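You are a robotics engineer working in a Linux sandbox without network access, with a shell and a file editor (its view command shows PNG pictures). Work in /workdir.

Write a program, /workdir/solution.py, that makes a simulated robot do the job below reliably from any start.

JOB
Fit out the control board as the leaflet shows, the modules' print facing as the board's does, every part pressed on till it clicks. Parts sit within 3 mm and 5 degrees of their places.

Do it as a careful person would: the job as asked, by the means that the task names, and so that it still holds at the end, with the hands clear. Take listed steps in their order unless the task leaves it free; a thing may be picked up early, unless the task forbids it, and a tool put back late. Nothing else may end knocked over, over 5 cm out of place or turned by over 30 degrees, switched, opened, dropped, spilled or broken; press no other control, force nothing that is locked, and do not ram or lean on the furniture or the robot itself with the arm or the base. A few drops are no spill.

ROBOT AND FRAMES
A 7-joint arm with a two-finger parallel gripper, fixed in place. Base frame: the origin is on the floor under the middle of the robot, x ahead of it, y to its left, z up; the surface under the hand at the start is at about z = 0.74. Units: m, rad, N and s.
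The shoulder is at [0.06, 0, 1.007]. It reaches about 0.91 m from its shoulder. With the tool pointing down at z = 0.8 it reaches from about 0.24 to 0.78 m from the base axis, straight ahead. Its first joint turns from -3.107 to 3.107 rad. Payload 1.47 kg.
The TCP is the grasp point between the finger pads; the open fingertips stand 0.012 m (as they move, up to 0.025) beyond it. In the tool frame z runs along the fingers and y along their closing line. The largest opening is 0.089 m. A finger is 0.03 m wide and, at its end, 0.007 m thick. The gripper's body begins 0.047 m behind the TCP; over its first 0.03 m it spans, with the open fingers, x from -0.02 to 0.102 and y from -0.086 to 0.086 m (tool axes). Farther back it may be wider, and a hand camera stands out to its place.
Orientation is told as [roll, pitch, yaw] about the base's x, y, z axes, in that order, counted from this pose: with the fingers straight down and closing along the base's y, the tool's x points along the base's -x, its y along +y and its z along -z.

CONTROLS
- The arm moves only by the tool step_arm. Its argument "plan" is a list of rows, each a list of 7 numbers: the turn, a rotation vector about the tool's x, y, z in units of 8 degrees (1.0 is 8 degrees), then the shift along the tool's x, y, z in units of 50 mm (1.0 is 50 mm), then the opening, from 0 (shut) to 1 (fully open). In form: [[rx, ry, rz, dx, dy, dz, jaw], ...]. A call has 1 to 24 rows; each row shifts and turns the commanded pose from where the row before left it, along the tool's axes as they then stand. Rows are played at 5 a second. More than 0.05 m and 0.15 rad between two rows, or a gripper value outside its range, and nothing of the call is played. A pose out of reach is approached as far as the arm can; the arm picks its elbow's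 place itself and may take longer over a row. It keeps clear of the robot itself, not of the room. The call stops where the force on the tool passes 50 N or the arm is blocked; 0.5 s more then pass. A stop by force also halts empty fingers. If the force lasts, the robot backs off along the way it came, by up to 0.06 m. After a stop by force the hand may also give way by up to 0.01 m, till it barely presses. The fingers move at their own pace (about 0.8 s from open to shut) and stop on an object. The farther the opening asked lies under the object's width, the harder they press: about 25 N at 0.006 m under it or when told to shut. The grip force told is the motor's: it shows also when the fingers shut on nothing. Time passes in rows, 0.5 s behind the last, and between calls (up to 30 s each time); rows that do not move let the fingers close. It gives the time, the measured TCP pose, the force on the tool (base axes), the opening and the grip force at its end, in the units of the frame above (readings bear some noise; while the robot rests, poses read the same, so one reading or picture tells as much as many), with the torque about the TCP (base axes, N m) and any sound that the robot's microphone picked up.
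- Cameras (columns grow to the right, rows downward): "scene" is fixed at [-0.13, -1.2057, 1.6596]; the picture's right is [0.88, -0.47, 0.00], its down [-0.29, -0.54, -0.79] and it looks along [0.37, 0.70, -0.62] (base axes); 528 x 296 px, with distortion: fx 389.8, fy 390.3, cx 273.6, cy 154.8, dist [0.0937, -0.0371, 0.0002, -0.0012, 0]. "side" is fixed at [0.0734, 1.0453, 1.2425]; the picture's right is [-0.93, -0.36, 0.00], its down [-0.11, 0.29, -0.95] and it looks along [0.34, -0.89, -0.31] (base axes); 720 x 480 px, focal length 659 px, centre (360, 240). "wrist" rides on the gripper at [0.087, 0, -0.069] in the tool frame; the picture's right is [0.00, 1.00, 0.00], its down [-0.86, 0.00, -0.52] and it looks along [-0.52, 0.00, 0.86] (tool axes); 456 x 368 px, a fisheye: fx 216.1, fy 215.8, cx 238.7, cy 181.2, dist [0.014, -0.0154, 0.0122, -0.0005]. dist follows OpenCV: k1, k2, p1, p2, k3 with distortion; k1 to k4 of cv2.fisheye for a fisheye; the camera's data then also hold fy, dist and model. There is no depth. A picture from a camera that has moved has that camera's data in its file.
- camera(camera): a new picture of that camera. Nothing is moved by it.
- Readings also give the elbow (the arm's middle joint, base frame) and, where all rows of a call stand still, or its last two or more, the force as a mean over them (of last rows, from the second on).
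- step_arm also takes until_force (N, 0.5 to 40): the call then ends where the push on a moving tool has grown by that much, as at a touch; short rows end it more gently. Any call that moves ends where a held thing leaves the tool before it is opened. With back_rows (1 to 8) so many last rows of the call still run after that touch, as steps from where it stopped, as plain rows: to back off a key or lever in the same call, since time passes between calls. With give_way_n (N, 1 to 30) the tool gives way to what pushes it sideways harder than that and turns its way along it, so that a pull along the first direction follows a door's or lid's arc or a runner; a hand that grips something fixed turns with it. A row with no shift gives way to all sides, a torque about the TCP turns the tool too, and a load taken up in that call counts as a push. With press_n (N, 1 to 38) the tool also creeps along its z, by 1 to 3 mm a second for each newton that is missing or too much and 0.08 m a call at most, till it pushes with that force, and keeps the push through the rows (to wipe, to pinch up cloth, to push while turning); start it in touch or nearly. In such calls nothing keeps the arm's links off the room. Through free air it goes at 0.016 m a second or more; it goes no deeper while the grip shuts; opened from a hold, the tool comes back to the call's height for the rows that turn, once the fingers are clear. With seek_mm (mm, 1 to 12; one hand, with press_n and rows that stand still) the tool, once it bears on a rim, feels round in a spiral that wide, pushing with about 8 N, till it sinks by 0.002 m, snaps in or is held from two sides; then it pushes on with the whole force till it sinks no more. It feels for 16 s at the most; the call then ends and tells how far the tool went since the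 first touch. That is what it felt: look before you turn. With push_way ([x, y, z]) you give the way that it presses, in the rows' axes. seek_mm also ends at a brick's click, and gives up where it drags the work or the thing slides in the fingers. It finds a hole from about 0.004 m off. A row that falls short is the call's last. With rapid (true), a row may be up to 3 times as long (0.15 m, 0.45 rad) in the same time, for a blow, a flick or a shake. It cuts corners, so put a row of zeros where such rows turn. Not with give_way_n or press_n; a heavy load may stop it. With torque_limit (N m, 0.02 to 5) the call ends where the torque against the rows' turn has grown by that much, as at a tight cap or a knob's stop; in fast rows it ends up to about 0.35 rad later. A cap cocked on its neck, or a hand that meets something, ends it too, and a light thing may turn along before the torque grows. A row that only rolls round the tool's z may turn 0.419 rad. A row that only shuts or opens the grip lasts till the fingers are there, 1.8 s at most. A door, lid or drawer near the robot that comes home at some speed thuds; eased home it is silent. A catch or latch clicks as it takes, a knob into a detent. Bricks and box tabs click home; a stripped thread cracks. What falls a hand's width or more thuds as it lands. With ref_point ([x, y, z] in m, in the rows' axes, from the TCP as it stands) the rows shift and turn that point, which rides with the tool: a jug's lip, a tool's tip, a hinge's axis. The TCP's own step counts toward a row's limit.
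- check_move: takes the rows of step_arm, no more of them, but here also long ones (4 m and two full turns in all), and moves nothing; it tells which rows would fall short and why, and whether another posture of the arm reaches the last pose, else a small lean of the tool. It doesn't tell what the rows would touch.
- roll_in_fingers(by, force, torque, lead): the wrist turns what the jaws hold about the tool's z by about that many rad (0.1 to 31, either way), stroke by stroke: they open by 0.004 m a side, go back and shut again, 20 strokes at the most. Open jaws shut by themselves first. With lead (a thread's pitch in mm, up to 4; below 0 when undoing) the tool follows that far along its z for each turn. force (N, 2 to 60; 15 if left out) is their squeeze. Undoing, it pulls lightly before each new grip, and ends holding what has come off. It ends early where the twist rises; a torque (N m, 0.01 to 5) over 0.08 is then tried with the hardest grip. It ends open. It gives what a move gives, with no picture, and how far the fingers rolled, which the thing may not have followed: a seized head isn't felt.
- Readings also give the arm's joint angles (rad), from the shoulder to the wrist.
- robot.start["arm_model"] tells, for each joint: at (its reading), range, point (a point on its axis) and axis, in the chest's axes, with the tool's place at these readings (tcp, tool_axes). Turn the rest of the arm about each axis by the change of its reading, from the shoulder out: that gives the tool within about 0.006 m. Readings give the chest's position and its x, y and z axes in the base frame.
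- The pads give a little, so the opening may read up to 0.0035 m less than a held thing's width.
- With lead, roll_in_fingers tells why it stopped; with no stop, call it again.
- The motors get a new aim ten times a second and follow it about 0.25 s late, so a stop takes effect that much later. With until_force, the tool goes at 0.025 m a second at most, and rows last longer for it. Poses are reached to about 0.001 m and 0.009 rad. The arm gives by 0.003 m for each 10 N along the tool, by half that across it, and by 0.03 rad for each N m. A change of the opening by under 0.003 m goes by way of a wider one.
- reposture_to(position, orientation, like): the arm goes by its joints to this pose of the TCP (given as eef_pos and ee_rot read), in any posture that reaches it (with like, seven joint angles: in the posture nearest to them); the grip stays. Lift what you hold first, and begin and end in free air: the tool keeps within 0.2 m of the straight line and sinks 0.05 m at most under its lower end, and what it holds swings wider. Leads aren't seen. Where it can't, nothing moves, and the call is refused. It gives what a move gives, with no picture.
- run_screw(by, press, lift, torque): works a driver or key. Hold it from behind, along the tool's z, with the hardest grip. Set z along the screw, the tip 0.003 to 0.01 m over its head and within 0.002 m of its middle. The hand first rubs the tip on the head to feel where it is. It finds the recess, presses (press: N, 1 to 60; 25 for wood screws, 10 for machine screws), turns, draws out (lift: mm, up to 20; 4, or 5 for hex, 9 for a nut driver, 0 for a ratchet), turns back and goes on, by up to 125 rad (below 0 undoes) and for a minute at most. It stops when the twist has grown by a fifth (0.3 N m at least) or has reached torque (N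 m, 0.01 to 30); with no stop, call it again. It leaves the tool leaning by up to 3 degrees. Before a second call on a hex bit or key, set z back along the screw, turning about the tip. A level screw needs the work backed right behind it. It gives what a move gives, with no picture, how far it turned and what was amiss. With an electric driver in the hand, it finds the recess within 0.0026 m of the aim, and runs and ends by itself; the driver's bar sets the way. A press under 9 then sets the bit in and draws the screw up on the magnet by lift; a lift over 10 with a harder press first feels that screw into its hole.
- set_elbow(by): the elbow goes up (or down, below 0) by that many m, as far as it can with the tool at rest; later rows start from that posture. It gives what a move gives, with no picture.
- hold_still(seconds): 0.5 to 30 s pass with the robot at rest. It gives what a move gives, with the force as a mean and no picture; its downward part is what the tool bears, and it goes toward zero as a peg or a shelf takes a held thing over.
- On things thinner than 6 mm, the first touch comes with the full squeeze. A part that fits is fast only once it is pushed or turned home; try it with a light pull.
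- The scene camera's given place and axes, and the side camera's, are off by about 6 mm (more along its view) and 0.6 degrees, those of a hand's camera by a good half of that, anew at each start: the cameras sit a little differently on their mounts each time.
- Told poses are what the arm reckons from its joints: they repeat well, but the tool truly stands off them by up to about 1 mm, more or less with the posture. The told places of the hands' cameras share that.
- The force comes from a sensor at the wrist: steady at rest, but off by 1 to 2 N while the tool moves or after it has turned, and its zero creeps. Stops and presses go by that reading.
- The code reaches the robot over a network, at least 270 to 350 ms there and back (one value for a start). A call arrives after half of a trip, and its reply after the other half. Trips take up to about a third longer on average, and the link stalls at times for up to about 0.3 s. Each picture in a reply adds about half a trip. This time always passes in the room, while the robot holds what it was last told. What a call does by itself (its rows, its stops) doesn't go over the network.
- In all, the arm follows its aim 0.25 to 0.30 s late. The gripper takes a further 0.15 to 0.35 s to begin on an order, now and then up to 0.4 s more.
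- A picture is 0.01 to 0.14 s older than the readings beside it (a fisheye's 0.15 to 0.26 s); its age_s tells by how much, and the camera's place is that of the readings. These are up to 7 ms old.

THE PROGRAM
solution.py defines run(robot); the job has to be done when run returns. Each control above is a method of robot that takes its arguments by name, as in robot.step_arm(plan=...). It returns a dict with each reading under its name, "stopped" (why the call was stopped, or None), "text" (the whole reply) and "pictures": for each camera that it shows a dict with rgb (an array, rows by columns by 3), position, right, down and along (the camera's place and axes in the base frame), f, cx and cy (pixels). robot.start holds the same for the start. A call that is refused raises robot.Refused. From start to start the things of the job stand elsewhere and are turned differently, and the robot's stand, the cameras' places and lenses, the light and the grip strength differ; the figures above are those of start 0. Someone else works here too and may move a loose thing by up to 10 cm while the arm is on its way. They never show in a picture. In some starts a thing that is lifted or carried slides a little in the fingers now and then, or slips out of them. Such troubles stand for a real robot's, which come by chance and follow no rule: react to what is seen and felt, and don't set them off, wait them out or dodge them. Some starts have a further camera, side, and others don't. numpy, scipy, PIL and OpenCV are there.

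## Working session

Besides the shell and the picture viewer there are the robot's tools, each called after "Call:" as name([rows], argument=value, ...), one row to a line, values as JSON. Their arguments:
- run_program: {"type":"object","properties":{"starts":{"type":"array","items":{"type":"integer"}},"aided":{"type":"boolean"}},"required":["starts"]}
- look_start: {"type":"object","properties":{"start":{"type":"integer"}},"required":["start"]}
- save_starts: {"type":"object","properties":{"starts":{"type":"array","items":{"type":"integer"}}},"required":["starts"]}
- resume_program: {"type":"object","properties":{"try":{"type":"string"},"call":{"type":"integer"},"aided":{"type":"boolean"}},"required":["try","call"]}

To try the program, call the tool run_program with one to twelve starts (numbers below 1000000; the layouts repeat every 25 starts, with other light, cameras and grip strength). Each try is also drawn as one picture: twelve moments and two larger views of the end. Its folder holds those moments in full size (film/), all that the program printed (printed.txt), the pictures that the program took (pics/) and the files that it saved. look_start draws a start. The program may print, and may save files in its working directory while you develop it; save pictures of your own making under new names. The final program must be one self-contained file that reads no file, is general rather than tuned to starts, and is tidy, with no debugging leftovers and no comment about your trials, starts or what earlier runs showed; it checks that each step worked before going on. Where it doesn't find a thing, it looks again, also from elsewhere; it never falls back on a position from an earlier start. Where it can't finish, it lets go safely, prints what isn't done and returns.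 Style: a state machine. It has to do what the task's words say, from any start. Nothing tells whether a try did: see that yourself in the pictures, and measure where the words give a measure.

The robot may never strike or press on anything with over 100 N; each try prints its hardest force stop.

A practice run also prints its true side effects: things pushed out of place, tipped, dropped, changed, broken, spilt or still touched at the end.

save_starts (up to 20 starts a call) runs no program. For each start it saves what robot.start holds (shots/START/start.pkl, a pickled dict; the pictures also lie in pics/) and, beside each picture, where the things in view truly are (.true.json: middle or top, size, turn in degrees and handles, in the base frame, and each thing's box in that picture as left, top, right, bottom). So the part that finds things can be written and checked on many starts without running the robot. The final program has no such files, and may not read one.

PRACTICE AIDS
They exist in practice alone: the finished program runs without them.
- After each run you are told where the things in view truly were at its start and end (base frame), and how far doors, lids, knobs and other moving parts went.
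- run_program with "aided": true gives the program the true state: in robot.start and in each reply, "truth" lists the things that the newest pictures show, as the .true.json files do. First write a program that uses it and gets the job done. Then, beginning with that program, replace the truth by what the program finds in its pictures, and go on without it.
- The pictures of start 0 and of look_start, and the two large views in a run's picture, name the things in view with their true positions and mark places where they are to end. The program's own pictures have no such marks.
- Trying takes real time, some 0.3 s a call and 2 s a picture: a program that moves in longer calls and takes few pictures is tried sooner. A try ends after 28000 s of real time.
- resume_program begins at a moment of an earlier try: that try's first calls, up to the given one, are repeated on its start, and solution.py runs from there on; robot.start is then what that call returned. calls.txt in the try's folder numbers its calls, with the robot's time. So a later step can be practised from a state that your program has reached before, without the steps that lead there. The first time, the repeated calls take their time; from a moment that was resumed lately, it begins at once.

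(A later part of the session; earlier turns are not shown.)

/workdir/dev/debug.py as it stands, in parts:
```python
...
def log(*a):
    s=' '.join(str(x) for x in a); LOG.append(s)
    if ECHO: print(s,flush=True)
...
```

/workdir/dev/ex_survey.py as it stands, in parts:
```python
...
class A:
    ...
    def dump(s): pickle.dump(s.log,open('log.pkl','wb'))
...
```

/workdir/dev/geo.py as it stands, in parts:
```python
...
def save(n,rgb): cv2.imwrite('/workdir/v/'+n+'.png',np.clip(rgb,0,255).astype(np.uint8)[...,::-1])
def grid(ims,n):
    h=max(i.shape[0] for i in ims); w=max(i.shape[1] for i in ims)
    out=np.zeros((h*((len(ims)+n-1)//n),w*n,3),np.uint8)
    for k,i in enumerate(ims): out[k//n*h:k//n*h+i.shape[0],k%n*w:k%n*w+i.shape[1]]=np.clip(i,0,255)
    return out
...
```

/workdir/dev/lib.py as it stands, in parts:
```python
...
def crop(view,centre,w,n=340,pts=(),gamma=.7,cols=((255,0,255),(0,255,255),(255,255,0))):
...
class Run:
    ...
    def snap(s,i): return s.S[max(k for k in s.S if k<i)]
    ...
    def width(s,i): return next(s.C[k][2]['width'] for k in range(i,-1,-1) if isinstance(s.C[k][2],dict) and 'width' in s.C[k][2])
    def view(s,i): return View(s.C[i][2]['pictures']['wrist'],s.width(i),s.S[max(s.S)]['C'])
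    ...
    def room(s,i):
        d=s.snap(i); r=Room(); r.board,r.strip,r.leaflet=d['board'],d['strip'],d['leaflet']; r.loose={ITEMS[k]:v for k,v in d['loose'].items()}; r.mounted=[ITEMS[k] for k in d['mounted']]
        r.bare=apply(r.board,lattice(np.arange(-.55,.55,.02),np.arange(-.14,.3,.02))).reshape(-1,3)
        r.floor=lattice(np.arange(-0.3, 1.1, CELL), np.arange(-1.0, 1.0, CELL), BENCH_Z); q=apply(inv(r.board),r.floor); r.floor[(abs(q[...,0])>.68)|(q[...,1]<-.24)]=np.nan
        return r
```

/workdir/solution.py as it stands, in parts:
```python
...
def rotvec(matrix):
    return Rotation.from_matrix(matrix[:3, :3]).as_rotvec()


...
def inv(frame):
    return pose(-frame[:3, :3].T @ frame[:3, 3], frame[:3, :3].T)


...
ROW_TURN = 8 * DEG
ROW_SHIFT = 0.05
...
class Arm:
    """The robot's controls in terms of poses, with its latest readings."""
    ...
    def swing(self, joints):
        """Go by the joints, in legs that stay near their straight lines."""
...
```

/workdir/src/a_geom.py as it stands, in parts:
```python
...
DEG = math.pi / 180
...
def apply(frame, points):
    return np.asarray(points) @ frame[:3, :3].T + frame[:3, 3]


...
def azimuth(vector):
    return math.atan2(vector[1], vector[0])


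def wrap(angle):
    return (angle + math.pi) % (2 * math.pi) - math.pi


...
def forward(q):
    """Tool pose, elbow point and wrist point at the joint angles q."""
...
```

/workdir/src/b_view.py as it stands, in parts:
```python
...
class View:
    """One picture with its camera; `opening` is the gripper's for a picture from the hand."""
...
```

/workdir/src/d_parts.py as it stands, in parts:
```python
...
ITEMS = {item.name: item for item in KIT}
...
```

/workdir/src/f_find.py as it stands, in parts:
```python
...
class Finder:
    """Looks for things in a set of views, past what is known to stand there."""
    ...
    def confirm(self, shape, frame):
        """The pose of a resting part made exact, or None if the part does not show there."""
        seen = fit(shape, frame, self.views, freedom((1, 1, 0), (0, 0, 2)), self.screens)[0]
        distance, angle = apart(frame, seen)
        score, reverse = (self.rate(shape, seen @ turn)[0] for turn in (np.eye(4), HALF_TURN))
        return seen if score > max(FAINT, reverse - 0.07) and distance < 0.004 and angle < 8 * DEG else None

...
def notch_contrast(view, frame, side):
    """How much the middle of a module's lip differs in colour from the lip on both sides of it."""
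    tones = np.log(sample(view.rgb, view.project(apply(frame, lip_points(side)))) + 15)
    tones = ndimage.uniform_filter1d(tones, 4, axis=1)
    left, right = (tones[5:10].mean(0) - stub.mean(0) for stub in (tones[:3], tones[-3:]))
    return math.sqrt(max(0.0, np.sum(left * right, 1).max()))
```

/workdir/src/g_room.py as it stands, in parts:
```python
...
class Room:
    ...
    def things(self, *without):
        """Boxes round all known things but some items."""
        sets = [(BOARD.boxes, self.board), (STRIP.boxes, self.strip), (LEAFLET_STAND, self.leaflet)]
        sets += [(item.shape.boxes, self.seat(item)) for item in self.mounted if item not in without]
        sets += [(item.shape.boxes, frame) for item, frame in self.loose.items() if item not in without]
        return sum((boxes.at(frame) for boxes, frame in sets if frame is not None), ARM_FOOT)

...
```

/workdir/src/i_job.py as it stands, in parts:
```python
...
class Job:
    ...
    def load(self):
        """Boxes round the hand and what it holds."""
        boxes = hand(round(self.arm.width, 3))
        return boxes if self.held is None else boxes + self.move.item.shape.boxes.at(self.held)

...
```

```bash
cd /workdir; sed 's/  */ /g' runs/012_start1/log.txt
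```

```text
#0 0s FIND_BOARD 
#6 10s SURVEY 
 board [530.4 177.5 740. -0.1 0.1 -44.9] C [-0.1 -3.2 -3.1 -0.1 -0.1 0.2] missing [] cpu 14
#22 32s APPROACH circuit breaker REGRIP t0 w36 o52 lean38 at [499.8 660.1 782.9]
 #24 part True 0.88 [ 0.2 -0.2 0. 0. 0. -0.2] TRUE d[-0.4 0.1 0.4] yaw0 tilt0
 #26 part True 0.88 [-0.1 0.1 0. 0. 0. -0.1] TRUE d[-0.3 -0.1 0.4] yaw0 tilt0
 grasp w 0.0359 28.1 CARRY
 REFUSED reposture_to it found no way there; nothing moved
 travel False 1 [190.7 354.2 897.9]
 REFUSED reposture_to it found no way there; nothing moved
 travel False 1 [190.7 354.2 897.9]
 REFUSED reposture_to it found no way there; nothing moved
 travel False 1 [190.7 354.2 897.9]
 REFUSED reposture_to it found no way there; nothing moved
 travel False 1 [190.7 354.2 897.9]
 REFUSED reposture_to it found no way there; nothing moved
 travel False 1 [190.7 354.2 897.9]
 REFUSED reposture_to it found no way there; nothing moved
 travel False 1 [190.7 354.2 897.9]
#35 64s FINISH 
 #36 step_arm {'until_force': 3.0} off [-401.5 116.1 2.4 -0.1 -0.1 -146.5] F [-0.6, -0.5, 1.3] w 0.0359 heard None 
 LOSE circuit breaker [473.2 657.8 742.4]
```

View /workdir/runs/012_start10/film.png

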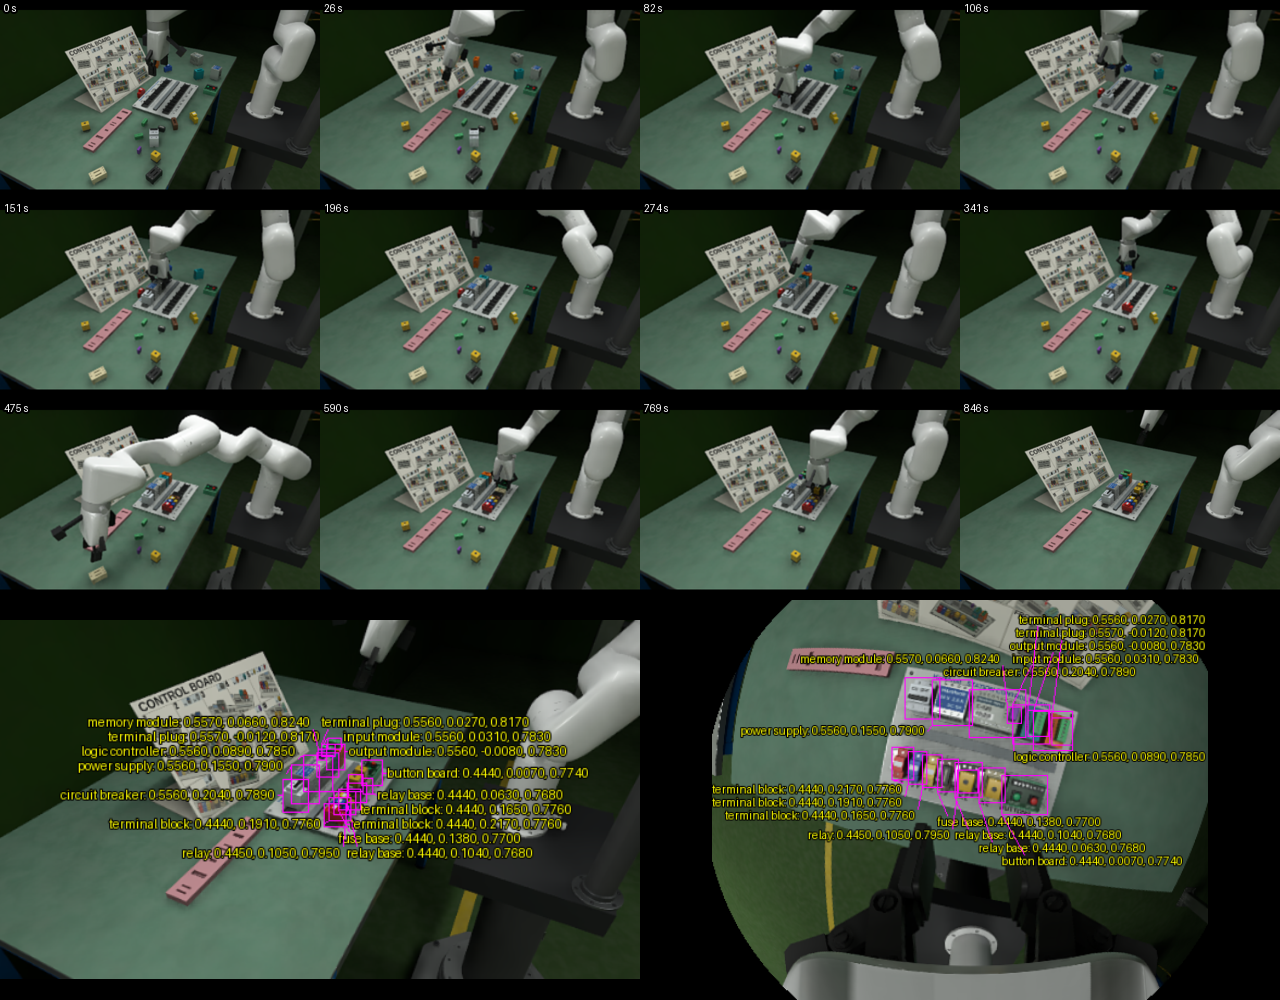

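```bash
cd /workdir; cat > dev/L <<'E'
#!/bin/bash
# L run [from-pattern] [lines]
f=$(ls /workdir/runs/$1/log.txt); sed -e 's/  */ /g' -e 's/\[ /[/g' -e 's/step_arm //' -e "s/'//g" $f | { if [ -n "$2" ]; then grep -m1 -A ${3:-30} -- "$2"; else cat; fi; } | cut -c1-${W:-210}
E
chmod +x dev/L; dev/L 012_start17 "APPROACH input plug" 200
```

```text
#361 781s APPROACH input plug MOUNT w35 o51 lean0 at [469.4 133.9 775.1]
 #363 part True 0.79 [-0.5 -0.1 0. 0. 0. 0.3] TRUE d[0.2 -0.3 -0.3] yaw-179 tilt0
 #365 part True 0.73 [0.4 0.2 0. 0. 0. 0.4] TRUE d[-0.2 -0.5 -0.3] yaw-179 tilt0
 grasp w 0.0352 27.7 CARRY
 #370 hold 0.69 [1.1 0.1 0.1 0. -0. -0. ] TRUE d[-0.1 -0.3 -0.3] yaw-179 tilt0
 seat [-0.4 -0.3 0. -0.1] part [0.2 0.9 50.6 0.1 -0. 0.3]
 #372 hold 0.68 [-0.3 0.1 0. -0. -0. -0. ] TRUE d[0.2 -0.9 0.2] yaw-180 tilt0
 seat [-0.3 -0.5 0. -0.1] part [0.8 0.6 20.2 0. 0. -0.3]
 #374 {press_n: 16} off [0.9 0.7 0.7 0.1 -0.1 0.1] F [-4.2, 1.4, 14.9] w 0.0352 heard snap 
#377 814s APPROACH output plug MOUNT w35 o51 lean0 at [669.1 129.4 775.1]
 #379 part True 0.80 [-0.1 -0.1 0. 0. 0. 0.2] TRUE d[0.3 -1.2 -0.3] yaw0 tilt0
 #381 part True 0.71 [-0.3 -0. 0. 0. 0. -0.1] TRUE d[0.5 -1.1 -0.3] yaw0 tilt0
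 grasp w 0.0348 27.7 CARRY
 #386 hold 0.72 [0.5 0. -0. -0. -0.1 0. ] TRUE d[0.3 -1.2 -0.3] yaw-0 tilt1
 seat [-0.2 -0.7 -0. 0.2] part [0.7 1.1 50.6 -0. -0.2 0. ]
 #388 hold 0.69 [-0. 0.1 -0. 0. -0. -0. ] TRUE d[0.2 -0.6 -0.4] yaw-0 tilt1
 seat [-0.5 -0.2 0. -0.1] part [0.1 0.1 19.7 -0. -0.2 0.2]
 #390 {press_n: 16} off [1.3 0.3 0.6 0.3 0. -0.4] F [-3.2, 2.0, 15.3] w 0.0348 heard snap 
#393 844s APPROACH memory module MOUNT w20 o36 lean0 at [310.1 176.4 775.8]
 #395 part True 0.77 [-0.4 0.1 0. 0. 0. 0.5] TRUE d[0.7 0.2 -0.3] yaw1 tilt0
 #397 part True 0.62 [0.4 0.1 0. 0. 0. 0.2] TRUE d[0.3 0.1 -0.3] yaw1 tilt0
 grasp w 0.02 27.1 CARRY
 #402 hold 0.68 [0.7 -0.1 1.8 0. -5.5 0. ] TRUE d[1.2 -1.1 -1.9] yaw0 tilt1
 seat [-0.2 -0.2 0. -0.1] part [1.3 0.6 48.2 0.3 -5.6 -0.2]
 #404 hold 0.71 [-0. -0.1 0.1 0. 0.1 0. ] TRUE d[0.2 0.2 -1.9] yaw-0 tilt5
 seat [0.1 -0.4 -0. -0.1] part [-0.3 -0.5 20.2 -0. 0.2 0.4]
 #406 {press_n: 16} off [0.8 0.7 2. -0.2 -0.4 -0.1] F [-5.4, 0.7, 15.0] w 0.02 heard snap 
#409 877s APPROACH relay K1 MOUNT w30 o46 lean0 at [488.7 84.6 777.9]
 #411 part True 0.68 [-0.5 -0.3 0. 0. 0. -0.5] TRUE d[-0. 1.1 -0.3] yaw0 tilt0
 #413 part True 0.73 [0.9 0.4 0. 0. 0. 0.1] TRUE d[-0.9 0.7 -0.3] yaw0 tilt0
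 grasp w 0.0296 27.8 CARRY
 #418 hold 0.41 [-0.1 0.3 -0.1 -0. 0.1 -0. ] TRUE d[-0.1 -0.7 -0.9] yaw0 tilt1
 seat [0.1 0.4 0. -0. ] part [-0.1 0.6 80.2 -0. 0.2 -0.1]
 #420 hold 0.37 [1. 0. -0.3 -0. -3.7 -0. ] TRUE d[0.3 -1.3 -0.5] yaw1 tilt0
 seat [-0.2 0.6 0. -0.1] part [1.1 0.1 19.9 0.3 -3.8 0.3]
 #422 {press_n: 16} off [1.9 -0.3 1. -0. -0.4 -0.3] F [-6.3, 0.0, 16.7] w 0.0296 heard snap 
#425 913s APPROACH relay K2 MOUNT w30 o46 lean0 at [481. 372.2 777.9]
 #427 part True 0.77 [-0.2 -0.1 0. 0. 0. -0.1] 
 #429 part True 0.75 [0.3 -0.2 0. 0. 0. -0.4] 
 grasp w 0.0296 27.7 CARRY
 #434 hold 0.48 [0.2 0.4 -0.2 -0. -0.1 -0. ] 
 seat [-0.4 0.5 0. -0.1] part [0.7 0.2 80. -0. -0.1 -0.2]
 #436 hold 0.30 [0. -0. 0. -0. 0. -0.] 
 seat [-0.2 0.6 0. -0.1] part [-0.3 0.1 20.3 -0. -0.1 0.4]
 #438 {press_n: 16} off [0.3 -0.4 0.8 0.1 -0. -0.2] F [-5.1, 2.7, 15.6] w 0.0296 heard snap 
#441 946s APPROACH fuse REGRIP t1 w30 o46 lean-7 at [306.5 -0.7 769.2]
 #443 part True 0.80 [0. -0.2 -0.2 -0.2 0. 0. ] 
 #445 part True 0.77 [0. -0.2 -0.1 -0.5 0. 0. ] 
 grasp w 0.03 27.8 CARRY
#449 965s SET_DOWN 
 #450 hold 0.58 [0. -0.3 0.3 0. -0. -0. ] 
 #452 hold 0.43 [-0. -0.2 0.1 0. -0.1 -0. ] 
 #453 {until_force: 3.0} off [0.5 -0.6 0.3 -0.3 -0.2 -0. ] F [0.1, -0.1, 0.6] w 0.03 heard None stopped in row 9: touch
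#455 978s APPROACH fuse REGRIP t1 w30 o46 lean-30 at [446.9 87.2 773. ]
 #457 part True 0.80 [0. 0.6 1.1 -0.1 0. 0. ] 
 #459 part True 0.85 [0. -0. 0.1 0. 0. 0. ] 
 grasp w 0.03 27.2 CARRY
 REFUSED reposture_to it found no way there; nothing moved
 travel False 1 [450.5 104.2 883.3]
 REFUSED reposture_to it found no way there; nothing moved
 travel False 1 [450.5 104.2 883.3]
 REFUSED reposture_to it found no way there; nothing moved
 travel False 1 [450.5 104.2 883.3]
 REFUSED reposture_to it found no way there; nothing moved
 travel False 1 [450.5 104.2 883.3]
 REFUSED reposture_to it found no way there; nothing moved
 travel False 1 [450.5 104.2 883.3]
 REFUSED reposture_to it found no way there; nothing moved
 travel False 1 [450.5 104.2 883.3]
#468 994s FINISH 
 #469 {until_force: 3.0} off [-10.1 -9.2 7.6 -104.2 -38. -104.1] F [0.6, -0.2, -0.2] w 0.03 heard None 
 LOSE fuse [472.3 73.9 747.6]
```

```bash
cd /workdir; sed -n 150,247p src/a_geom.py; cd dev; cat > t.py <<'E'
exec(open('lib.py').read())
for name in ('012_start1','012_start17','012_start10','012_start14','011_start17'):
    r=Run(name); q=None; seen=set(); worst=[]
    for i,(n,k,o) in enumerate(r.C):
        if n=='reposture_to':
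            g=np.array(k['like']); P=np.array([forward(x)[0][:3,3] for x in np.linspace(q,g,30)]); L=np.linspace(P[0],P[-1],30)
            dev,sink=np.linalg.norm(P-L,axis=1).max(),min(P[0,2],P[-1,2])-P[:,2].min()
            if isinstance(o,str):
                if tuple(g) not in seen: print(name,i,'REFUSED',q,g,'dev %.3f sink %.3f'%(dev,sink),k['orientation']); seen.add(tuple(g))
            else:
                worst.append((dev,sink,np.abs(np.array(o['joint angles'])-g).max(),np.abs(g-q).max()))
                if worst[-1][2]>.15: print('   diff',i,np.array(o['joint angles']),g)
        if isinstance(o,dict) and 'joint angles' in o: q=np.array(o['joint angles'])
    print(name,np.max(worst,0))
E
python t.py
```

```text
FULL_OPENING = 0.0888
FINGER_STEPS = ((0.0, 0.014, 0.007), (0.014, 0.036, 0.013), (0.036, 0.050, 0.025), (0.050, 0.090, 0.038))
TOOL_DOWN = np.diag([-1.0, 1.0, -1.0])


def tool_axes(facing, lean=0.0):
    """Tool axes with the camera's side toward `facing` and the fingers leaning that way."""
    return rot(EZ * (facing + math.pi)) @ TOOL_DOWN @ rot(EY * lean)


def forward(q):
    """Tool pose, elbow point and wrist point at the joint angles q."""
    axes = rot(EZ * q[0]) @ rot(EY * q[1]) @ rot(EZ * q[2])
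    elbow = SHOULDER + axes @ [UPPER_ARM[1], 0, UPPER_ARM[0]]
    axes = axes @ rot(EY * q[3])
    wrist = elbow + axes @ [FOREARM[1], 0, FOREARM[0]]
    axes = axes @ rot(EZ * q[4]) @ rot(EY * q[5])
    return pose(wrist + axes @ [-WRIST[1], 0, WRIST[0]], axes @ rot(EZ * (q[6] + math.pi))), elbow, wrist


def posture(tool, slack=0.004):
    """Elbow-up joint angles that reach a tool pose, or None."""
    upper, fore = math.hypot(*UPPER_ARM), math.hypot(*FOREARM)
    along = tool[:3, 2]
    flange = tool[:3, 3] - WRIST[0] * along - SHOULDER
    best = None
    for bend in (1, -1):
        out = unit(cross(along, cross(EZ, flange)))
        for _ in range(25):
            wrist = flange - WRIST[1] * out
            span = np.linalg.norm(wrist)
            reach = min(max(span, 0.1), upper + fore - slack)
            slope = math.atan2(math.hypot(wrist[0], wrist[1]), wrist[2])
            q2 = (slope - math.acos((upper ** 2 + reach ** 2 - fore ** 2) / (2 * upper * reach))
                  - math.atan2(UPPER_ARM[1], UPPER_ARM[0]))
            dip = (slope + math.acos((fore ** 2 + reach ** 2 - upper ** 2) / (2 * fore * reach))
                   - math.atan2(FOREARM[1], FOREARM[0]))
            q1 = azimuth(wrist)
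            axis5 = math.sin(dip) * heading(q1) + math.cos(dip) * EZ
            axis6 = bend * unit(cross(axis5, along))
            change = cross(along, axis6) - out
            out = unit(out + 0.7 * change)
            if change @ change < 1e-6:
                break
        else:
            continue
        axis4 = heading(q1 + math.pi / 2)
        q = np.array([q1, q2, 0.0, dip - q2, math.atan2(cross(axis4, axis6) @ axis5, axis4 @ axis6),
                      bend * math.acos(min(1.0, axis5 @ along)),
                      math.atan2(cross(out, tool[:3, 0]) @ along, out @ tool[:3, 0])])
        fits = np.all(q > JOINT_LOW) and np.all(q < JOINT_HIGH) and forward(q)[1][0] > ELBOW_BACK
        if fits and 0.13 < span <= upper + fore - slack and (best is None or abs(q[4]) < abs(best[4]) - 0.5):
            best = q
        if best is not None and abs(best[4]) < 1.5:
            break
    return best


def reachable(*tools):
    return all(posture(tool, 0.008) is not None for tool in tools)


def fingertip(opening):
    """How far the fingertips stand beyond the TCP at an opening."""
    return math.sqrt(0.055 ** 2 - (opening / 2 - 0.009) ** 2) - 0.030


def spanned(spans):
    spans = np.array(spans)
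    return Boxes([pose(middle) for middle in spans.mean(1)], np.abs(spans[:, 1] - spans[:, 0]) / 2)


@lru_cache(64)
def fingers(opening):
    """Both fingers with their knuckles, in the tool frame."""
    tip, half = fingertip(opening), opening / 2
    return spanned([((-0.0155, side * half, tip - back), (0.0155, side * (half + thick), tip - front))
                    for side in (1, -1) for front, back, thick in FINGER_STEPS])


@lru_cache(64)
def hand(opening):
    """The hand with its fingers, its camera and the wrist, in the tool frame."""
    return fingers(opening) + spanned([((-0.027, -0.052, -0.078), (0.027, 0.052, -0.046)),
                                       ((-0.040, -0.055, -0.160), (0.040, 0.055, -0.078)),
                                       ((-0.058, -0.020, -0.135), (-0.030, 0.020, -0.085)),
                                       ((-0.048, -0.048, -0.290), (0.048, 0.048, -0.160)),
                                       ((0.070, -0.020, -0.100), (0.116, 0.020, -0.058)),
                                       ((0.030, -0.012, -0.135), (0.095, 0.012, -0.085))])


def forearm(q):
    """A box round the forearm at the joint angles q."""
    _, elbow, wrist = forward(q)
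    along = unit(wrist - elbow)
    side = unit(cross(along, elbow - SHOULDER))
    return Boxes([pose((elbow + wrist) / 2, np.array([along, side, cross(along, side)]).T)],
                 [[math.hypot(*FOREARM) / 2 + 0.04, 0.065, 0.06]])
   diff 7 [ 0.05 -0.01 -0.17  2.25 -0.    0.56  0.01] [-0.12 -0.01  0.    2.24 -0.    0.56  0.  ]
012_start1 30 REFUSED [ 1.18  0.97 -0.03  0.96 -0.66  0.98  1.38] [ 0.88 -0.11  0.    2.45  0.74  1.08 -2.22] dev 0.037 sink 0.011 [-5.2650825018346614e-05, 0.6544984676915315, -0.4963699680339927]
012_start1 [0.12 0.   0.17 2.43]
   diff 31 [ 0.16  0.04 -0.26  2.23  0.01  0.88 -1.68] [-0.1   0.03  0.    2.24 -0.    0.87 -1.67]
   diff 47 [-0.38  0.02  0.17  2.19 -0.    0.94 -1.78] [-0.21  0.02  0.    2.18 -0.    0.94 -1.78]
   diff 114 [-0.01 -0.38 -0.02  2.66 -0.01  0.86 -1.09] [-0.1  -0.34  0.    2.63 -0.    0.85 -1.67]
   diff 172 [-0.11 -0.34 -0.    2.63  0.03  0.84 -0.38] [-0.1  -0.33  0.    2.63  0.01  0.85  1.46]
   diff 362 [-0.14 -0.03  0.46  2.31  0.02  0.86 -1.53] [ 0.32 -0.03  0.    2.31 -0.    0.86 -1.51]
012_start17 463 REFUSED [ 0.28 -0.29  0.04  2.7  -0.83  0.51 -1.62] [ 0.74  0.21  0.    2.27 -0.97  1.37  2.52] dev 0.019 sink 0.015 [0.0001392970564260132, 1.0471975455952411, 1.942885658230436]
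012_start17 [0.11 0.   1.83 4.32]
   diff 242 [-0.2  -0.07 -0.19  2.46  0.54  0.52 -1.21] [-0.39 -0.07  0.    2.46  0.56  0.53 -1.23]
   diff 395 [ 0.35  0.   -0.24  2.25  0.45  0.9  -1.75] [ 0.11  0.    0.    2.25  0.45  0.9  -1.75]
012_start10 [0.12 0.   0.24 4.3 ]
   diff 164 [ 0.44  0.06  0.2   2.2  -0.01  0.89 -1.71] [ 0.63  0.05  0.    2.21  0.    0.88 -1.72]
   diff 223 [1.13 0.01 0.47 2.63 0.61 0.21 2.19] [1.6  0.01 0.   2.63 0.62 0.22 2.18]
   diff 322 [ 0.78  0.07  0.19  2.2  -0.01  0.88 -1.56] [ 0.97  0.06  0.    2.2  -0.    0.88 -1.57]
012_start14 [0.13 0.   0.47 4.63]
   diff 31 [ 0.17  0.03 -0.28  2.24  0.01  0.87 -1.68] [-0.1   0.03  0.    2.24 -0.    0.87 -1.67]
   diff 48 [-0.37  0.02  0.16  2.19 -0.01  0.94 -1.78] [-0.21  0.02  0.    2.18 -0.    0.94 -1.78]
   diff 267 [-0.4  -0.12 -0.01  2.39 -0.01  0.87 -1.26] [-0.25 -0.31  0.    2.6  -0.    0.84 -1.82]
011_start17 [0.1  0.06 0.56 4.31]
```

```bash
cd /workdir; sed -n 27,32p runs/012_start1/calls.txt | cut -c1-150; sed -n 460,465p runs/012_start17/calls.txt | cut -c1-150; cat src/*.py > solution.py; cat >> solution.py <<'E'

def run(robot):
    np.set_printoptions(suppress=True, precision=2, linewidth=200)
    arm=Arm(robot); arm.opening=0
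    g=np.array([ 0.88,-0.11,0.,2.45,0.74,1.08,-2.22] if arm.joints[0]>1 else [ 0.74,0.21,0.,2.27,-0.97,1.37,2.52])
    q0=arm.joints.copy()
    T=[arm.tool]+[forward(q)[0] for q in np.linspace(q0,g,13)[1:]]
    rows=[np.r_[rotvec(s)/ROW_TURN,s[:3,3]/ROW_SHIFT,0].tolist() for s in (inv(a)@b for a,b in zip(T,T[1:]))]
    o=robot.check_move(plan=rows); print({k:v for k,v in o.items() if k not in('pictures',)})
    for q in np.linspace(q0,g,7)[1:]:
        print(arm.swing(q),q,arm.joints,arm.width)
    robot.camera(camera='scene')
    print('back',arm.swing(q0),arm.joints)
E
```

```text
27 58.9 s step_arm
28 60.6 s step_arm
29 63.8 s step_arm
30 71.6 s step_arm
31 73.1 s step_arm
32 75.0 s step_arm
460 989.5 s step_arm
461 991.2 s step_arm
462 994.1 s step_arm
463 1002.2 s step_arm
464 1003.7 s step_arm
465 1005.7 s step_arm
```

Call:
resume_program(try="012_start1", call=29, aided=true)

```text
start 1: the program ran to its end; ended at 76 s after 9 calls; force stops 0; side effects: board breaker is still touched; picture: runs/013_start1/film.png
truly, at the start (base frame, m): circuit breaker middle [0.512, 0.661, 0.775], turned 95.0 degrees; power supply middle [0.769, 0.158, 0.776], turned 40.0 degrees; logic controller middle [0.741, -0.194, 0.771], turned 132.0 degrees; input module middle [0.658, -0.164, 0.769], turned 133.0 degrees; output module middle [0.361, 0.117, 0.769], turned -99.0 degrees; terminal block middle [0.53, 0.387, 0.762], turned 27.0 degrees; terminal block middle [0.653, 0.005, 0.762], turned -32.0 degrees; terminal block middle [0.469, 0.038, 0.762], turned -71.0 degrees; fuse base middle [0.453, 0.519, 0.756], turned -144.0 degrees; relay base middle [0.293, 0.324, 0.754], turned -154.0 degrees; relay base middle [0.36, 0.273, 0.754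], turned 119.0 degrees; button board middle [0.556, -0.088, 0.76], turned -43.0 degrees; terminal plug middle [0.23, 0.455, 0.752], turned -101.0 degrees; terminal plug middle [0.722, 0.196, 0.752], turned 21.0 degrees; memory module middle [0.094, 0.445, 0.755], turned 24.0 degrees; relay middle [0.207, 0.649, 0.76], turned 2.0 degrees
truly, at the end (base frame, m): circuit breaker middle [0.184, 0.36, 0.887], turned -119.0 degrees; power supply middle [0.769, 0.158, 0.776], turned 40.0 degrees; logic controller middle [0.741, -0.194, 0.771], turned 132.0 degrees; input module middle [0.658, -0.164, 0.769], turned 133.0 degrees; output module middle [0.361, 0.117, 0.769], turned -99.0 degrees; terminal block middle [0.53, 0.387, 0.762], turned 27.0 degrees; terminal block middle [0.653, 0.005, 0.762], turned -32.0 degrees; terminal block middle [0.469, 0.038, 0.762], turned -71.0 degrees; fuse base middle [0.453, 0.519, 0.756], turned -144.0 degrees; relay base middle [0.293, 0.324, 0.754], turned -154.0 degrees; relay base middle [0.36, 0.273, 0.754], turned 119.0 degrees; button board middle [0.556, -0.088, 0.76], turned -43.0 degrees; terminal plug middle [0.23, 0.455, 0.752], turned -101.0 degrees; terminal plug middle [0.722, 0.196, 0.752], turned 21.0 degrees; memory module middle [0.094, 0.445, 0.755], turned 24.0 degrees; relay middle [0.207, 0.649, 0.76], turned 2.0 degrees
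name': 'input module', 'centre': [0.658, -0.164, 0.769], 'size': [0.03, 0.05, 0.057], 'yaw': 133.0, 'tilt': 0, 'foot_top_z': [0.74, 0.797]}, {'name': 'output module', 'centre': [0.361, 0.117, 0.769], 'size': [0.03, 0.05, 0.057], 'yaw': -99.0, 'tilt': 0, 'foot_top_z': [0.74, 0.797]}, {'name': 'terminal block', 'centre': [0.53, 0.387, 0.762], 'size': [0.018, 0.05, 0.044], 'yaw': 27.0, 'tilt': 0, 'foot_top_z': [0.74, 0.783]}, {'name': 'terminal block', 'centre': [0.653, 0.005, 0.762], 'size': [0.018, 0.05, 0.044], 'yaw': -32.0, 'tilt': 0, 'foot_top_z': [0.74, 0.783]}, {'name': 'terminal block', 'centre': [0.469, 0.038, 0.762], 'size': [0.018, 0.05, 0.044], 'yaw': -71.0, 'tilt': 0, 'foot_top_z': [0.74, 0.783]}, {'name': 'fuse base', 'centre': [0.453, 0.519, 0.756], 'size': [0.02, 0.05, 0.032], 'yaw': -144.0, 'tilt': 0, 'foot_top_z': [0.74, 0.771]}, {'name': 'relay base', 'centre': [0.293, 0.324, 0.754], 'size': [0.032, 0.05, 0.027], 'yaw': -154.0, 'tilt': 0, 'foot_top_z': [0.74, 0.767]}, {'name': 'relay base', 'centre': [0.36, 0.273, 0.754], 'size': [0.032, 0.05, 0.027], 'yaw': 119.0, 'tilt': 0, 'foot_top_z': [0.74, 0.767]}, {'name': 'button board', 'centre': [0.556, -0.088, 0.76], 'size': [0.066, 0.05, 0.04], 'yaw': -43.0, 'tilt': 0, 'foot_top_z': [0.74, 0.78]}, {'name': 'terminal plug', 'centre': [0.23, 0.455, 0.752], 'size': [0.014, 0.035, 0.025], 'yaw': -101.0, 'tilt': 0, 'foot_top_z': [0.74, 0.765]}, {'name': 'terminal plug', 'centre': [0.722, 0.196, 0.752], 'size': [0.014, 0.035, 0.025], 'yaw': 21.0, 'tilt': 0, 'foot_top_z': [0.74, 0.765]}, {'name': 'memory module', 'centre': [0.094, 0.445, 0.755], 'size': [0.01, 0.02, 0.031], 'yaw': 24.0, 'tilt': 0, 'foot_top_z': [0.74, 0.771]}, {'name': 'relay', 'centre': [0.207, 0.649, 0.76], 'size': [0.024, 0.03, 0.041], 'yaw': 2.0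, 'tilt': 0, 'foot_top_z': [0.74, 0.781]}]}
True [ 1.13  0.79 -0.03  1.21 -0.43  1.    0.78] [ 1.12  0.79 -0.02  1.21 -0.43  1.    0.78] 0.0359
True [ 1.08  0.61 -0.02  1.46 -0.2   1.02  0.18] [ 1.07  0.61 -0.01  1.46 -0.2   1.02  0.19] 0.0359
True [ 1.03  0.43 -0.02  1.7   0.04  1.03 -0.42] [ 0.99  0.43  0.02  1.71  0.02  1.02 -0.41] 0.0359
True [ 0.98  0.25 -0.01  1.95  0.27  1.05 -1.02] [ 0.94  0.25  0.03  1.96  0.26  1.04 -1.01] 0.0359
True [ 0.93  0.07 -0.01  2.2   0.51  1.06 -1.62] [ 0.85  0.07  0.08  2.2   0.5   1.06 -1.61] 0.0359
True [ 0.88 -0.11  0.    2.45  0.74  1.08 -2.22] [ 0.82 -0.11  0.06  2.45  0.75  1.08 -2.22] 0.0359
back False [ 0.82 -0.11  0.06  2.45  0.75  1.08 -2.22]
```

```bash
cd /workdir; dev/L 012_start17 | sed -n '1,/APPROACH input plug/p' | grep -v -e ' seat ' -e 'part True' -e 'grasp w' | cut -c1-190
```

```text
#0 0s FIND_BOARD 
#7 12s SURVEY 
 board [450.7 -150.1 740. -0. -0. -90. ] C [-1.1 0.9 -0.4 -0.3 -0. -0.3] missing [] cpu 15
#23 34s APPROACH circuit breaker MOUNT w50 o66 lean0 at [423.3 200.2 774.8]
 #32 hold 0.58 [0.8 0.4 0.7 0. 0.2 -0. ] TRUE d[0.1 -1.4 0.1] yaw-0 tilt0
 #34 hold 0.63 [-0.3 0. 0.3 -0.1 0. -0. ] TRUE d[-0.1 -1. 0.4] yaw-0 tilt0
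 #36 {press_n: 16} off [-0.2 -0.1 0.3 -0. 0.2 -0.1] F [-8.8, 0.5, 17.1] w 0.05 heard snap 
#39 84s APPROACH power supply MOUNT w50 o66 lean0 at [532.5 -345.4 797.2]
 #48 hold 0.62 [0.2 0.3 -0.4 -0.1 0.1 0. ] TRUE d[0.7 -1.4 0. ] yaw0 tilt0
 #50 hold 0.66 [0.1 -0. -0.1 -0. 0. 0. ] TRUE d[0.2 -1.5 0. ] yaw0 tilt0
 #52 {press_n: 16} off [0.4 -0.3 0.5 -0. 0.1 -0.1] F [-5.9, 0.5, 13.5] w 0.05 heard snap 
#55 124s APPROACH logic controller MOUNT w50 o66 lean0 at [296.5 -355.5 787.1]
 #64 hold 0.62 [-0. -0.3 0.2 0. -0. -0.1] TRUE d[0.1 -0.3 0.3] yaw0 tilt0
 #66 hold 0.63 [0.1 -0. 0.1 0. -0. -0. ] TRUE d[0.6 -0. -0.8] yaw0 tilt0
 #68 {press_n: 16} off [1.2 -0.4 1. 0.2 0.2 -0.2] F [-5.2, 2.1, 14.3] w 0.05 heard snap 
#71 158s APPROACH input module MOUNT w50 o66 lean0 at [524.9 -515.9 783.2]
 #80 hold 0.81 [-0.5 0.3 -0.4 -0.1 0. -0. ] TRUE d[0.4 -0.5 -0.8] yaw0 tilt0
 #82 hold 0.83 [0.2 0. -0.1 -0. -0.1 0. ] TRUE d[-0.5 -0.6 -0.4] yaw-0 tilt0
 #84 {press_n: 16} off [0.7 0. 0.6 0.2 0.1 0.1] F [-4.7, 2.7, 15.3] w 0.05 heard snap 
#87 192s APPROACH output module MOUNT w50 o66 lean0 at [620.8 -352.6 783.2]
 #96 hold 0.75 [0.2 0.3 -0.3 -0.1 0.2 -0. ] TRUE d[-0. -1.5 -0.8] yaw-0 tilt0
 #98 hold 0.64 [0.4 0.1 -0.2 -0. -0.1 -0. ] TRUE d[0. -0.6 -0.5] yaw0 tilt0
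 #100 {press_n: 16} off [1.2 -0.2 0.6 0.1 0.1 0. ] F [-6.0, 2.1, 15.0] w 0.05 heard snap 
#103 227s READ_KEY 
 #106 notch side -1 0.22 dist 0.18
#106 233s APPROACH red terminal MOUNT w50 o66 lean0 at [334.7 81.3 770.6]
 #114 reposture_to {} off [-23. -8. 101.7 -0.2 0.3 -29.3] F [-0.1, -0.7, 0.1] w 0.0 heard None the held thing left the tool; the commanded pose is now the measured one
 travel False 1 [394.6 -33.1 885.6]
 LOSE red terminal [386.6 -10.1 855.6]
#116 256s SEARCH 
 anywhere red terminal 0.19 (array([534.7, 76.7, 765. ]), up, array([0., -1., 0.]))
#122 262s SEARCH 
#122 262s SURVEY 
 board [450.7 -150.1 740. -0. -0. -90. ] C [-1.1 0.9 -0.4 -0.3 -0. -0.3] missing [] cpu 2
#144 299s READ_KEY 
 #146 notch side 1 0.34 dist 0.21
#146 304s APPROACH red terminal MOUNT w50 o66 lean0 at [344.9 195. 770.6]
 #155 hold 0.72 [0.1 0.4 0.2 -0. 0.2 -0. ] TRUE d[-0.8 -0.5 -0.2] yaw180 tilt0
 #157 hold 0.72 [-0.2 0.1 0.1 -0. 0.2 -0. ] TRUE d[-0.7 -1.5 -0.1] yaw180 tilt0
 #158 {until_force: 6.0} off [0.5 -0.6 9.4 0. -0.1 -0.3] F [-0.6, -2.6, 0.7] w 0.05 heard None stopped in row 1: touch
 #159 {press_n: 16} off [0.7 -0.5 5.8 0. -0.3 -0.2] F [-6.6, -3.3, 15.4] w 0.05 heard None 
 #161 {press_n: 16, seek_mm: 3} off [0.9 -0.8 5.7 0.6 2.7 -0.8] F [-1.2, -0.3, 1.8] w 0.05 heard None stopped in row 6: it sank and bears again, or is held from two sides; the commanded pose
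#161 341s RETRY 
 #164 hold 0.75 [-0. -0. 0.1 0. 0.2 -0. ] TRUE d[-1.1 -1. -0.4] yaw-180 tilt1
 #166 hold 0.70 [0.1 0. 0. -0. 0.1 0. ] TRUE d[-1.4 -1.3 0.1] yaw180 tilt1
 #167 {until_force: 6.0} off [0.4 -0.5 9.5 0.2 -0.1 -0.1] F [-0.5, -1.9, 0.3] w 0.05 heard None stopped in row 1: touch
 #168 {press_n: 16} off [0.4 -0.8 5.7 0.3 0. -0. ] F [-7.1, -0.7, 15.4] w 0.05 heard None 
 #170 {press_n: 16, seek_mm: 3} off [1.5 -0.8 5.6 1.1 2.8 -2.5] F [-0.7, -0.8, 2.0] w 0.05 heard None stopped in row 6: it sank and bears again, or is held from two sides; the commanded pose
#170 364s RETRY 
 #172 reposture_to {} off [1.5 -0. 101. 2.2 0.4 103.6] F [0.1, 0.2, -0.1] w 0.0 heard thud the held thing left the tool; the commanded pose is now the measured one
 travel False 1 [395.7 -33.3 885.2]
 LOSE red terminal [395.2 -34.5 855. ]
#174 372s SEARCH 
 anywhere red terminal 0.73 (array([393.8, -35.1, 760.2]), up, array([-0., 0., 1.]))
#180 377s READ_KEY 
 #183 notch side -1 0.64 dist 0.21
#183 387s APPROACH red terminal MOUNT w50 o66 lean-0 at [393.6 -35.2 790.8]
 #193 hold 0.70 [0.6 0.4 -0.2 -0.1 -0.1 0. ] TRUE d[0.4 -1. -0.8] yaw-0 tilt0
 #195 hold 0.74 [0.3 0.1 -0.2 -0. -0.1 0. ] TRUE d[0.5 -1.6 -0.3] yaw-0 tilt0
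 #197 {press_n: 16} off [-0. -0.5 0.9 0.1 -0.1 0.1] F [-7.2, 0.6, 15.2] w 0.05 heard snap 
#200 427s READ_KEY 
 #203 notch side -1 0.60 dist 0.18
#203 431s APPROACH blue terminal MOUNT w50 o66 lean0 at [463.1 -352.8 770.6]
 #212 hold 0.80 [0. 0.4 0.2 -0. -0. -0. ] TRUE d[-0.1 -0.9 0.3] yaw-180 tilt0
 #214 hold 0.69 [0.4 0.1 0.2 -0. 0.1 0. ] TRUE d[-0.6 -1.2 -0.1] yaw-180 tilt0
 #216 {press_n: 16} off [0.7 -0.5 5.6 0.2 0. 0.4] F [-5.1, -1.0, 15.4] w 0.05 heard None 
 #218 {press_n: 16, seek_mm: 3} off [1.8 -0.8 4.4 4.2 3.1 -2.2] F [-0.1, 0.1, 1.0] w 0.05 heard None stopped in row 6: it sank and bears again, or is held from two sides; the commanded pose 
 #219 {press_n: 23} off [1.9 -0.6 3.4 4.3 3.4 -2.4] F [-9.9, 2.5, 22.8] w 0.05 heard None 
#219 478s RETRY 
 #223 hold 0.83 [-0.1 -0.1 0.2 0.1 0.2 -0. ] TRUE d[-1. -1. -0.2] yaw-180 tilt1
 #225 hold 0.64 [-0.1 0. 0.1 0.1 0.1 0. ] TRUE d[-0.4 -1.1 -0.3] yaw180 tilt1
 #227 {press_n: 16} off [0.6 -1. 5.5 0.3 0. 0.3] F [-5.9, -3.3, 15.6] w 0.05 heard None 
 #229 {press_n: 16, seek_mm: 3} off [1.2 -1.1 5.7 0.6 1.2 -1. ] F [0.6, -0.1, 1.3] w 0.05 heard None stopped in row 6: it sank and bears again, or is held from two sides; the commanded pose 
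#229 501s RETRY 
 #232 hold 0.77 [0.2 -0. 0.1 -0.1 -0.1 0. ] TRUE d[0.9 -0.2 -0.2] yaw-0 tilt1
#232 507s RETRY 
#234 512s SET_DOWN 
 #235 hold 0.74 [0.4 0. 0.1 -0. 0. -0. ] TRUE d[0.2 -0. -0.4] yaw-0 tilt1
 #237 hold 0.71 [-0.1 -0.1 0. -0.1 0. 0. ] TRUE d[0.1 0. 0.3] yaw-0 tilt0
 #238 {until_force: 3.0} off [0.2 0.2 0.5 0.3 0. 0. ] F [-0.3, 0.7, 0.3] w 0.05 heard None stopped in row 9: touch
#240 525s APPROACH blue terminal MOUNT w50 o66 lean0 at [422. -402.2 770.6]
 #249 hold 0.71 [-0.9 -0.3 -3.8 0.1 0.2 0. ] TRUE d[0.6 -0.3 -0.6] yaw-0 tilt1
 #251 hold 0.74 [-0.1 -0.1 -0.1 0. -0.1 -0. ] TRUE d[0.9 -0.1 -0.1] yaw0 tilt1
 #252 {until_force: 6.0} off [0.1 -0.7 9.6 0. 0. 0.2] F [-0.2, 0.9, -0.3] w 0.05 heard None stopped in row 1: touch
 #253 {press_n: 16} off [-0.2 -0.7 0.7 0.2 0.3 0.2] F [-7.0, 1.4, 15.7] w 0.05 heard snap 
#256 557s READ_KEY 
 #258 notch side 1 0.09 dist 0.25
#258 560s APPROACH yellow terminal REGRIP t0 w50 o66 lean0 at [316.9 -92.6 776.6]
#267 583s SET_DOWN 
 #268 hold 0.77 [0.1 0.4 -0. -0.1 0.2 -0. ] TRUE d[-0.5 -0.3 -0.2] yaw-1 tilt0
 #270 hold 0.68 [-0.1 0.1 -0. -0. 0.1 -0. ] TRUE d[-1. 0. -0.5] yaw-1 tilt0
 #271 {until_force: 3.0} off [-0.3 0.2 0.7 0. -0.1 -0. ] F [0.1, -0.1, 0.4] w 0.05 heard None stopped in row 9: touch
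#273 596s APPROACH yellow terminal MOUNT w50 o66 lean0 at [418. -397.8 770.6]
 #282 hold 0.73 [0.2 0.4 -0. 0. 0.2 0. ] TRUE d[-0.3 -0.8 -0.4] yaw0 tilt0
 #284 hold 0.64 [0.3 0. -0.1 0. 0.1 0. ] TRUE d[-0.2 -1.3 -0.4] yaw0 tilt0
 #286 {press_n: 16} off [0.6 -0.9 0.7 0.1 0. 0.3] F [-7.3, -0.9, 15.6] w 0.05 heard snap 
#289 628s READ_KEY 
 #291 notch side 1 0.10 dist 0.21
#291 631s APPROACH fuse base MOUNT w50 o66 lean0 at [715.4 194.9 770.6]
 travel True 3 [394.7 -115.1 885.6]
 #302 hold 0.64 [-0. 0.3 -0.3 -0. 0.2 -0. ] TRUE d[-0.1 -0.8 -0.9] yaw-0 tilt1
 #304 hold 0.20 [0. 0. 0. -0. 0. 0.] TRUE d[0.3 -0.4 -0.5] yaw0 tilt1
 #306 {press_n: 16} off [-0.4 -0.7 1. 0.5 0.3 0.1] F [-6.4, 2.1, 15.3] w 0.05 heard snap 
#309 667s READ_KEY 
 #311 notch side 1 0.89 dist 0.18
#311 672s APPROACH black relay base MOUNT w50 o66 lean0 at [418.1 38.8 776.6]
 #320 hold 0.58 [0.8 0.3 0.1 0.1 0.1 -0. ] TRUE d[0.2 -0.8 -0.2] yaw-0 tilt0
 #322 hold 0.39 [-0.1 0. -0. 0. -0.1 -0. ] TRUE d[0.2 -0.8 -0.7] yaw-0 tilt0
 #324 {press_n: 16} off [-0.1 -1.3 0.8 -0.1 0.1 0.2] F [-6.5, 2.3, 15.6] w 0.05 heard snap 
#327 706s READ_KEY 
 #329 notch side -1 0.29 dist 0.18
#329 711s APPROACH cream relay base MOUNT w50 o66 lean0 at [484.7 263.5 770.6]
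 #338 hold 0.79 [-1. 0.4 0.2 -0. -0.1 0. ] TRUE d[-0.3 -0.6 0. ] yaw0 tilt0
 #340 hold 0.77 [-0.1 0. 0.2 -0. -0. 0. ] TRUE d[0.4 -0.9 -0.3] yaw0 tilt0
 #342 {press_n: 16} off [0.2 -0.2 0.8 -0. 0.3 0. ] F [-5.8, 3.6, 14.0] w 0.05 heard snap 
#345 747s APPROACH button board MOUNT w50 o66 lean0 at [434.1 -523.3 770.6]
 #354 hold 0.64 [-0.3 0.4 -0.1 0. -0. -0.1] TRUE d[0.3 -1.3 0.2] yaw-0 tilt0
 #356 hold 0.67 [-0.1 0. -0. 0.1 0. -0. ] TRUE d[0.2 -1.6 -0. ] yaw-0 tilt0
 #358 {press_n: 16} off [0.3 -1.4 0.1 -0.3 -0.1 -0.2] F [-7.3, 3.4, 16.4] w 0.05 heard snap 
#361 781s APPROACH input plug MOUNT w35 o51 lean0 at [469.4 133.9 775.1]
```

```bash
cd /workdir/dev; cat > t_notch.py <<'E'
exec(open('lib.py').read())
import re
D=[]
for p in sorted(sum((glob.glob(f'../runs/{n}/log.txt') for n in sys.argv[1:]),[])):
    name=p.split('/')[2]; r=Run(name)
    for l in open(p):
        m=re.match(r'\s+#(\d+) notch side (-?\d) (\S+)',l)
        if not m: continue
        i=int(m[1]); side=int(m[2]); v=r.view(i); d=r.snap(i); it=ITEMS[d['move'][0]]; F=d['loose'][it.name]
        F=Finder([v],r.pal,r.room(i).things(it)).confirm(it.shape,F)
        tr=r.C[i][2].get('truth')
        t=min(tr,key=lambda t:np.linalg.norm(apply(F,it.shape.middle)-t.get('centre',9)))
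        right=abs(wrap(t['yaw']*DEG-azimuth(F[:3,0])))<1
        D.append(dict(name=name,i=i,item=it.name,pic=r.C[i][2]['pictures']['wrist'],w=r.width(i),C=r.S[max(r.S)]['C'],F=F,side=side,notch=right==(side>0),pal=r.S[max(r.S)]['pal']))
old=pickle.load(open('notch.pkl','rb')) if os.path.exists('notch.pkl') else []
D=[d for d in old if d['name'] not in {e['name'] for e in D}]+D; pickle.dump(D,open('notch.pkl','wb')); print(len(D))
E
rm -f notch.pkl; python t_notch.py '012_*'; cat > t_notch2.py <<'E'
exec(open('lib.py').read())
D=pickle.load(open('notch.pkl','rb')); ims=[]
for d in sorted(D,key=lambda d:(d['item'],d['notch'])):
    v=View(d['pic'],d['w'],d['C']); F=d['F']; s=d['side']
    im=crop(v,apply(F,[0,s*.023,.008]),.05,200,[apply(F,np.array([[x,s*.0234,z] for x in(-.004,.004) for z in (0,)]))],gamma=.6)
    cv2.putText(im,'%s %.2f'%('N' if d['notch'] else '-',notch_contrast(v,F,s)),(2,14),0,.5,(255,255,255)); ims.append(im)
save(grid(ims,6))
E
python t_notch2.py
```

```text
22Traceback (most recent call last):
  File "/workdir/dev/t_notch2.py", line 7, in <module>
    save(grid(ims,6))
    ~~~~^^^^^^^^^^^^^
TypeError: save() missing 1 required positional argument: 'rgb'
```

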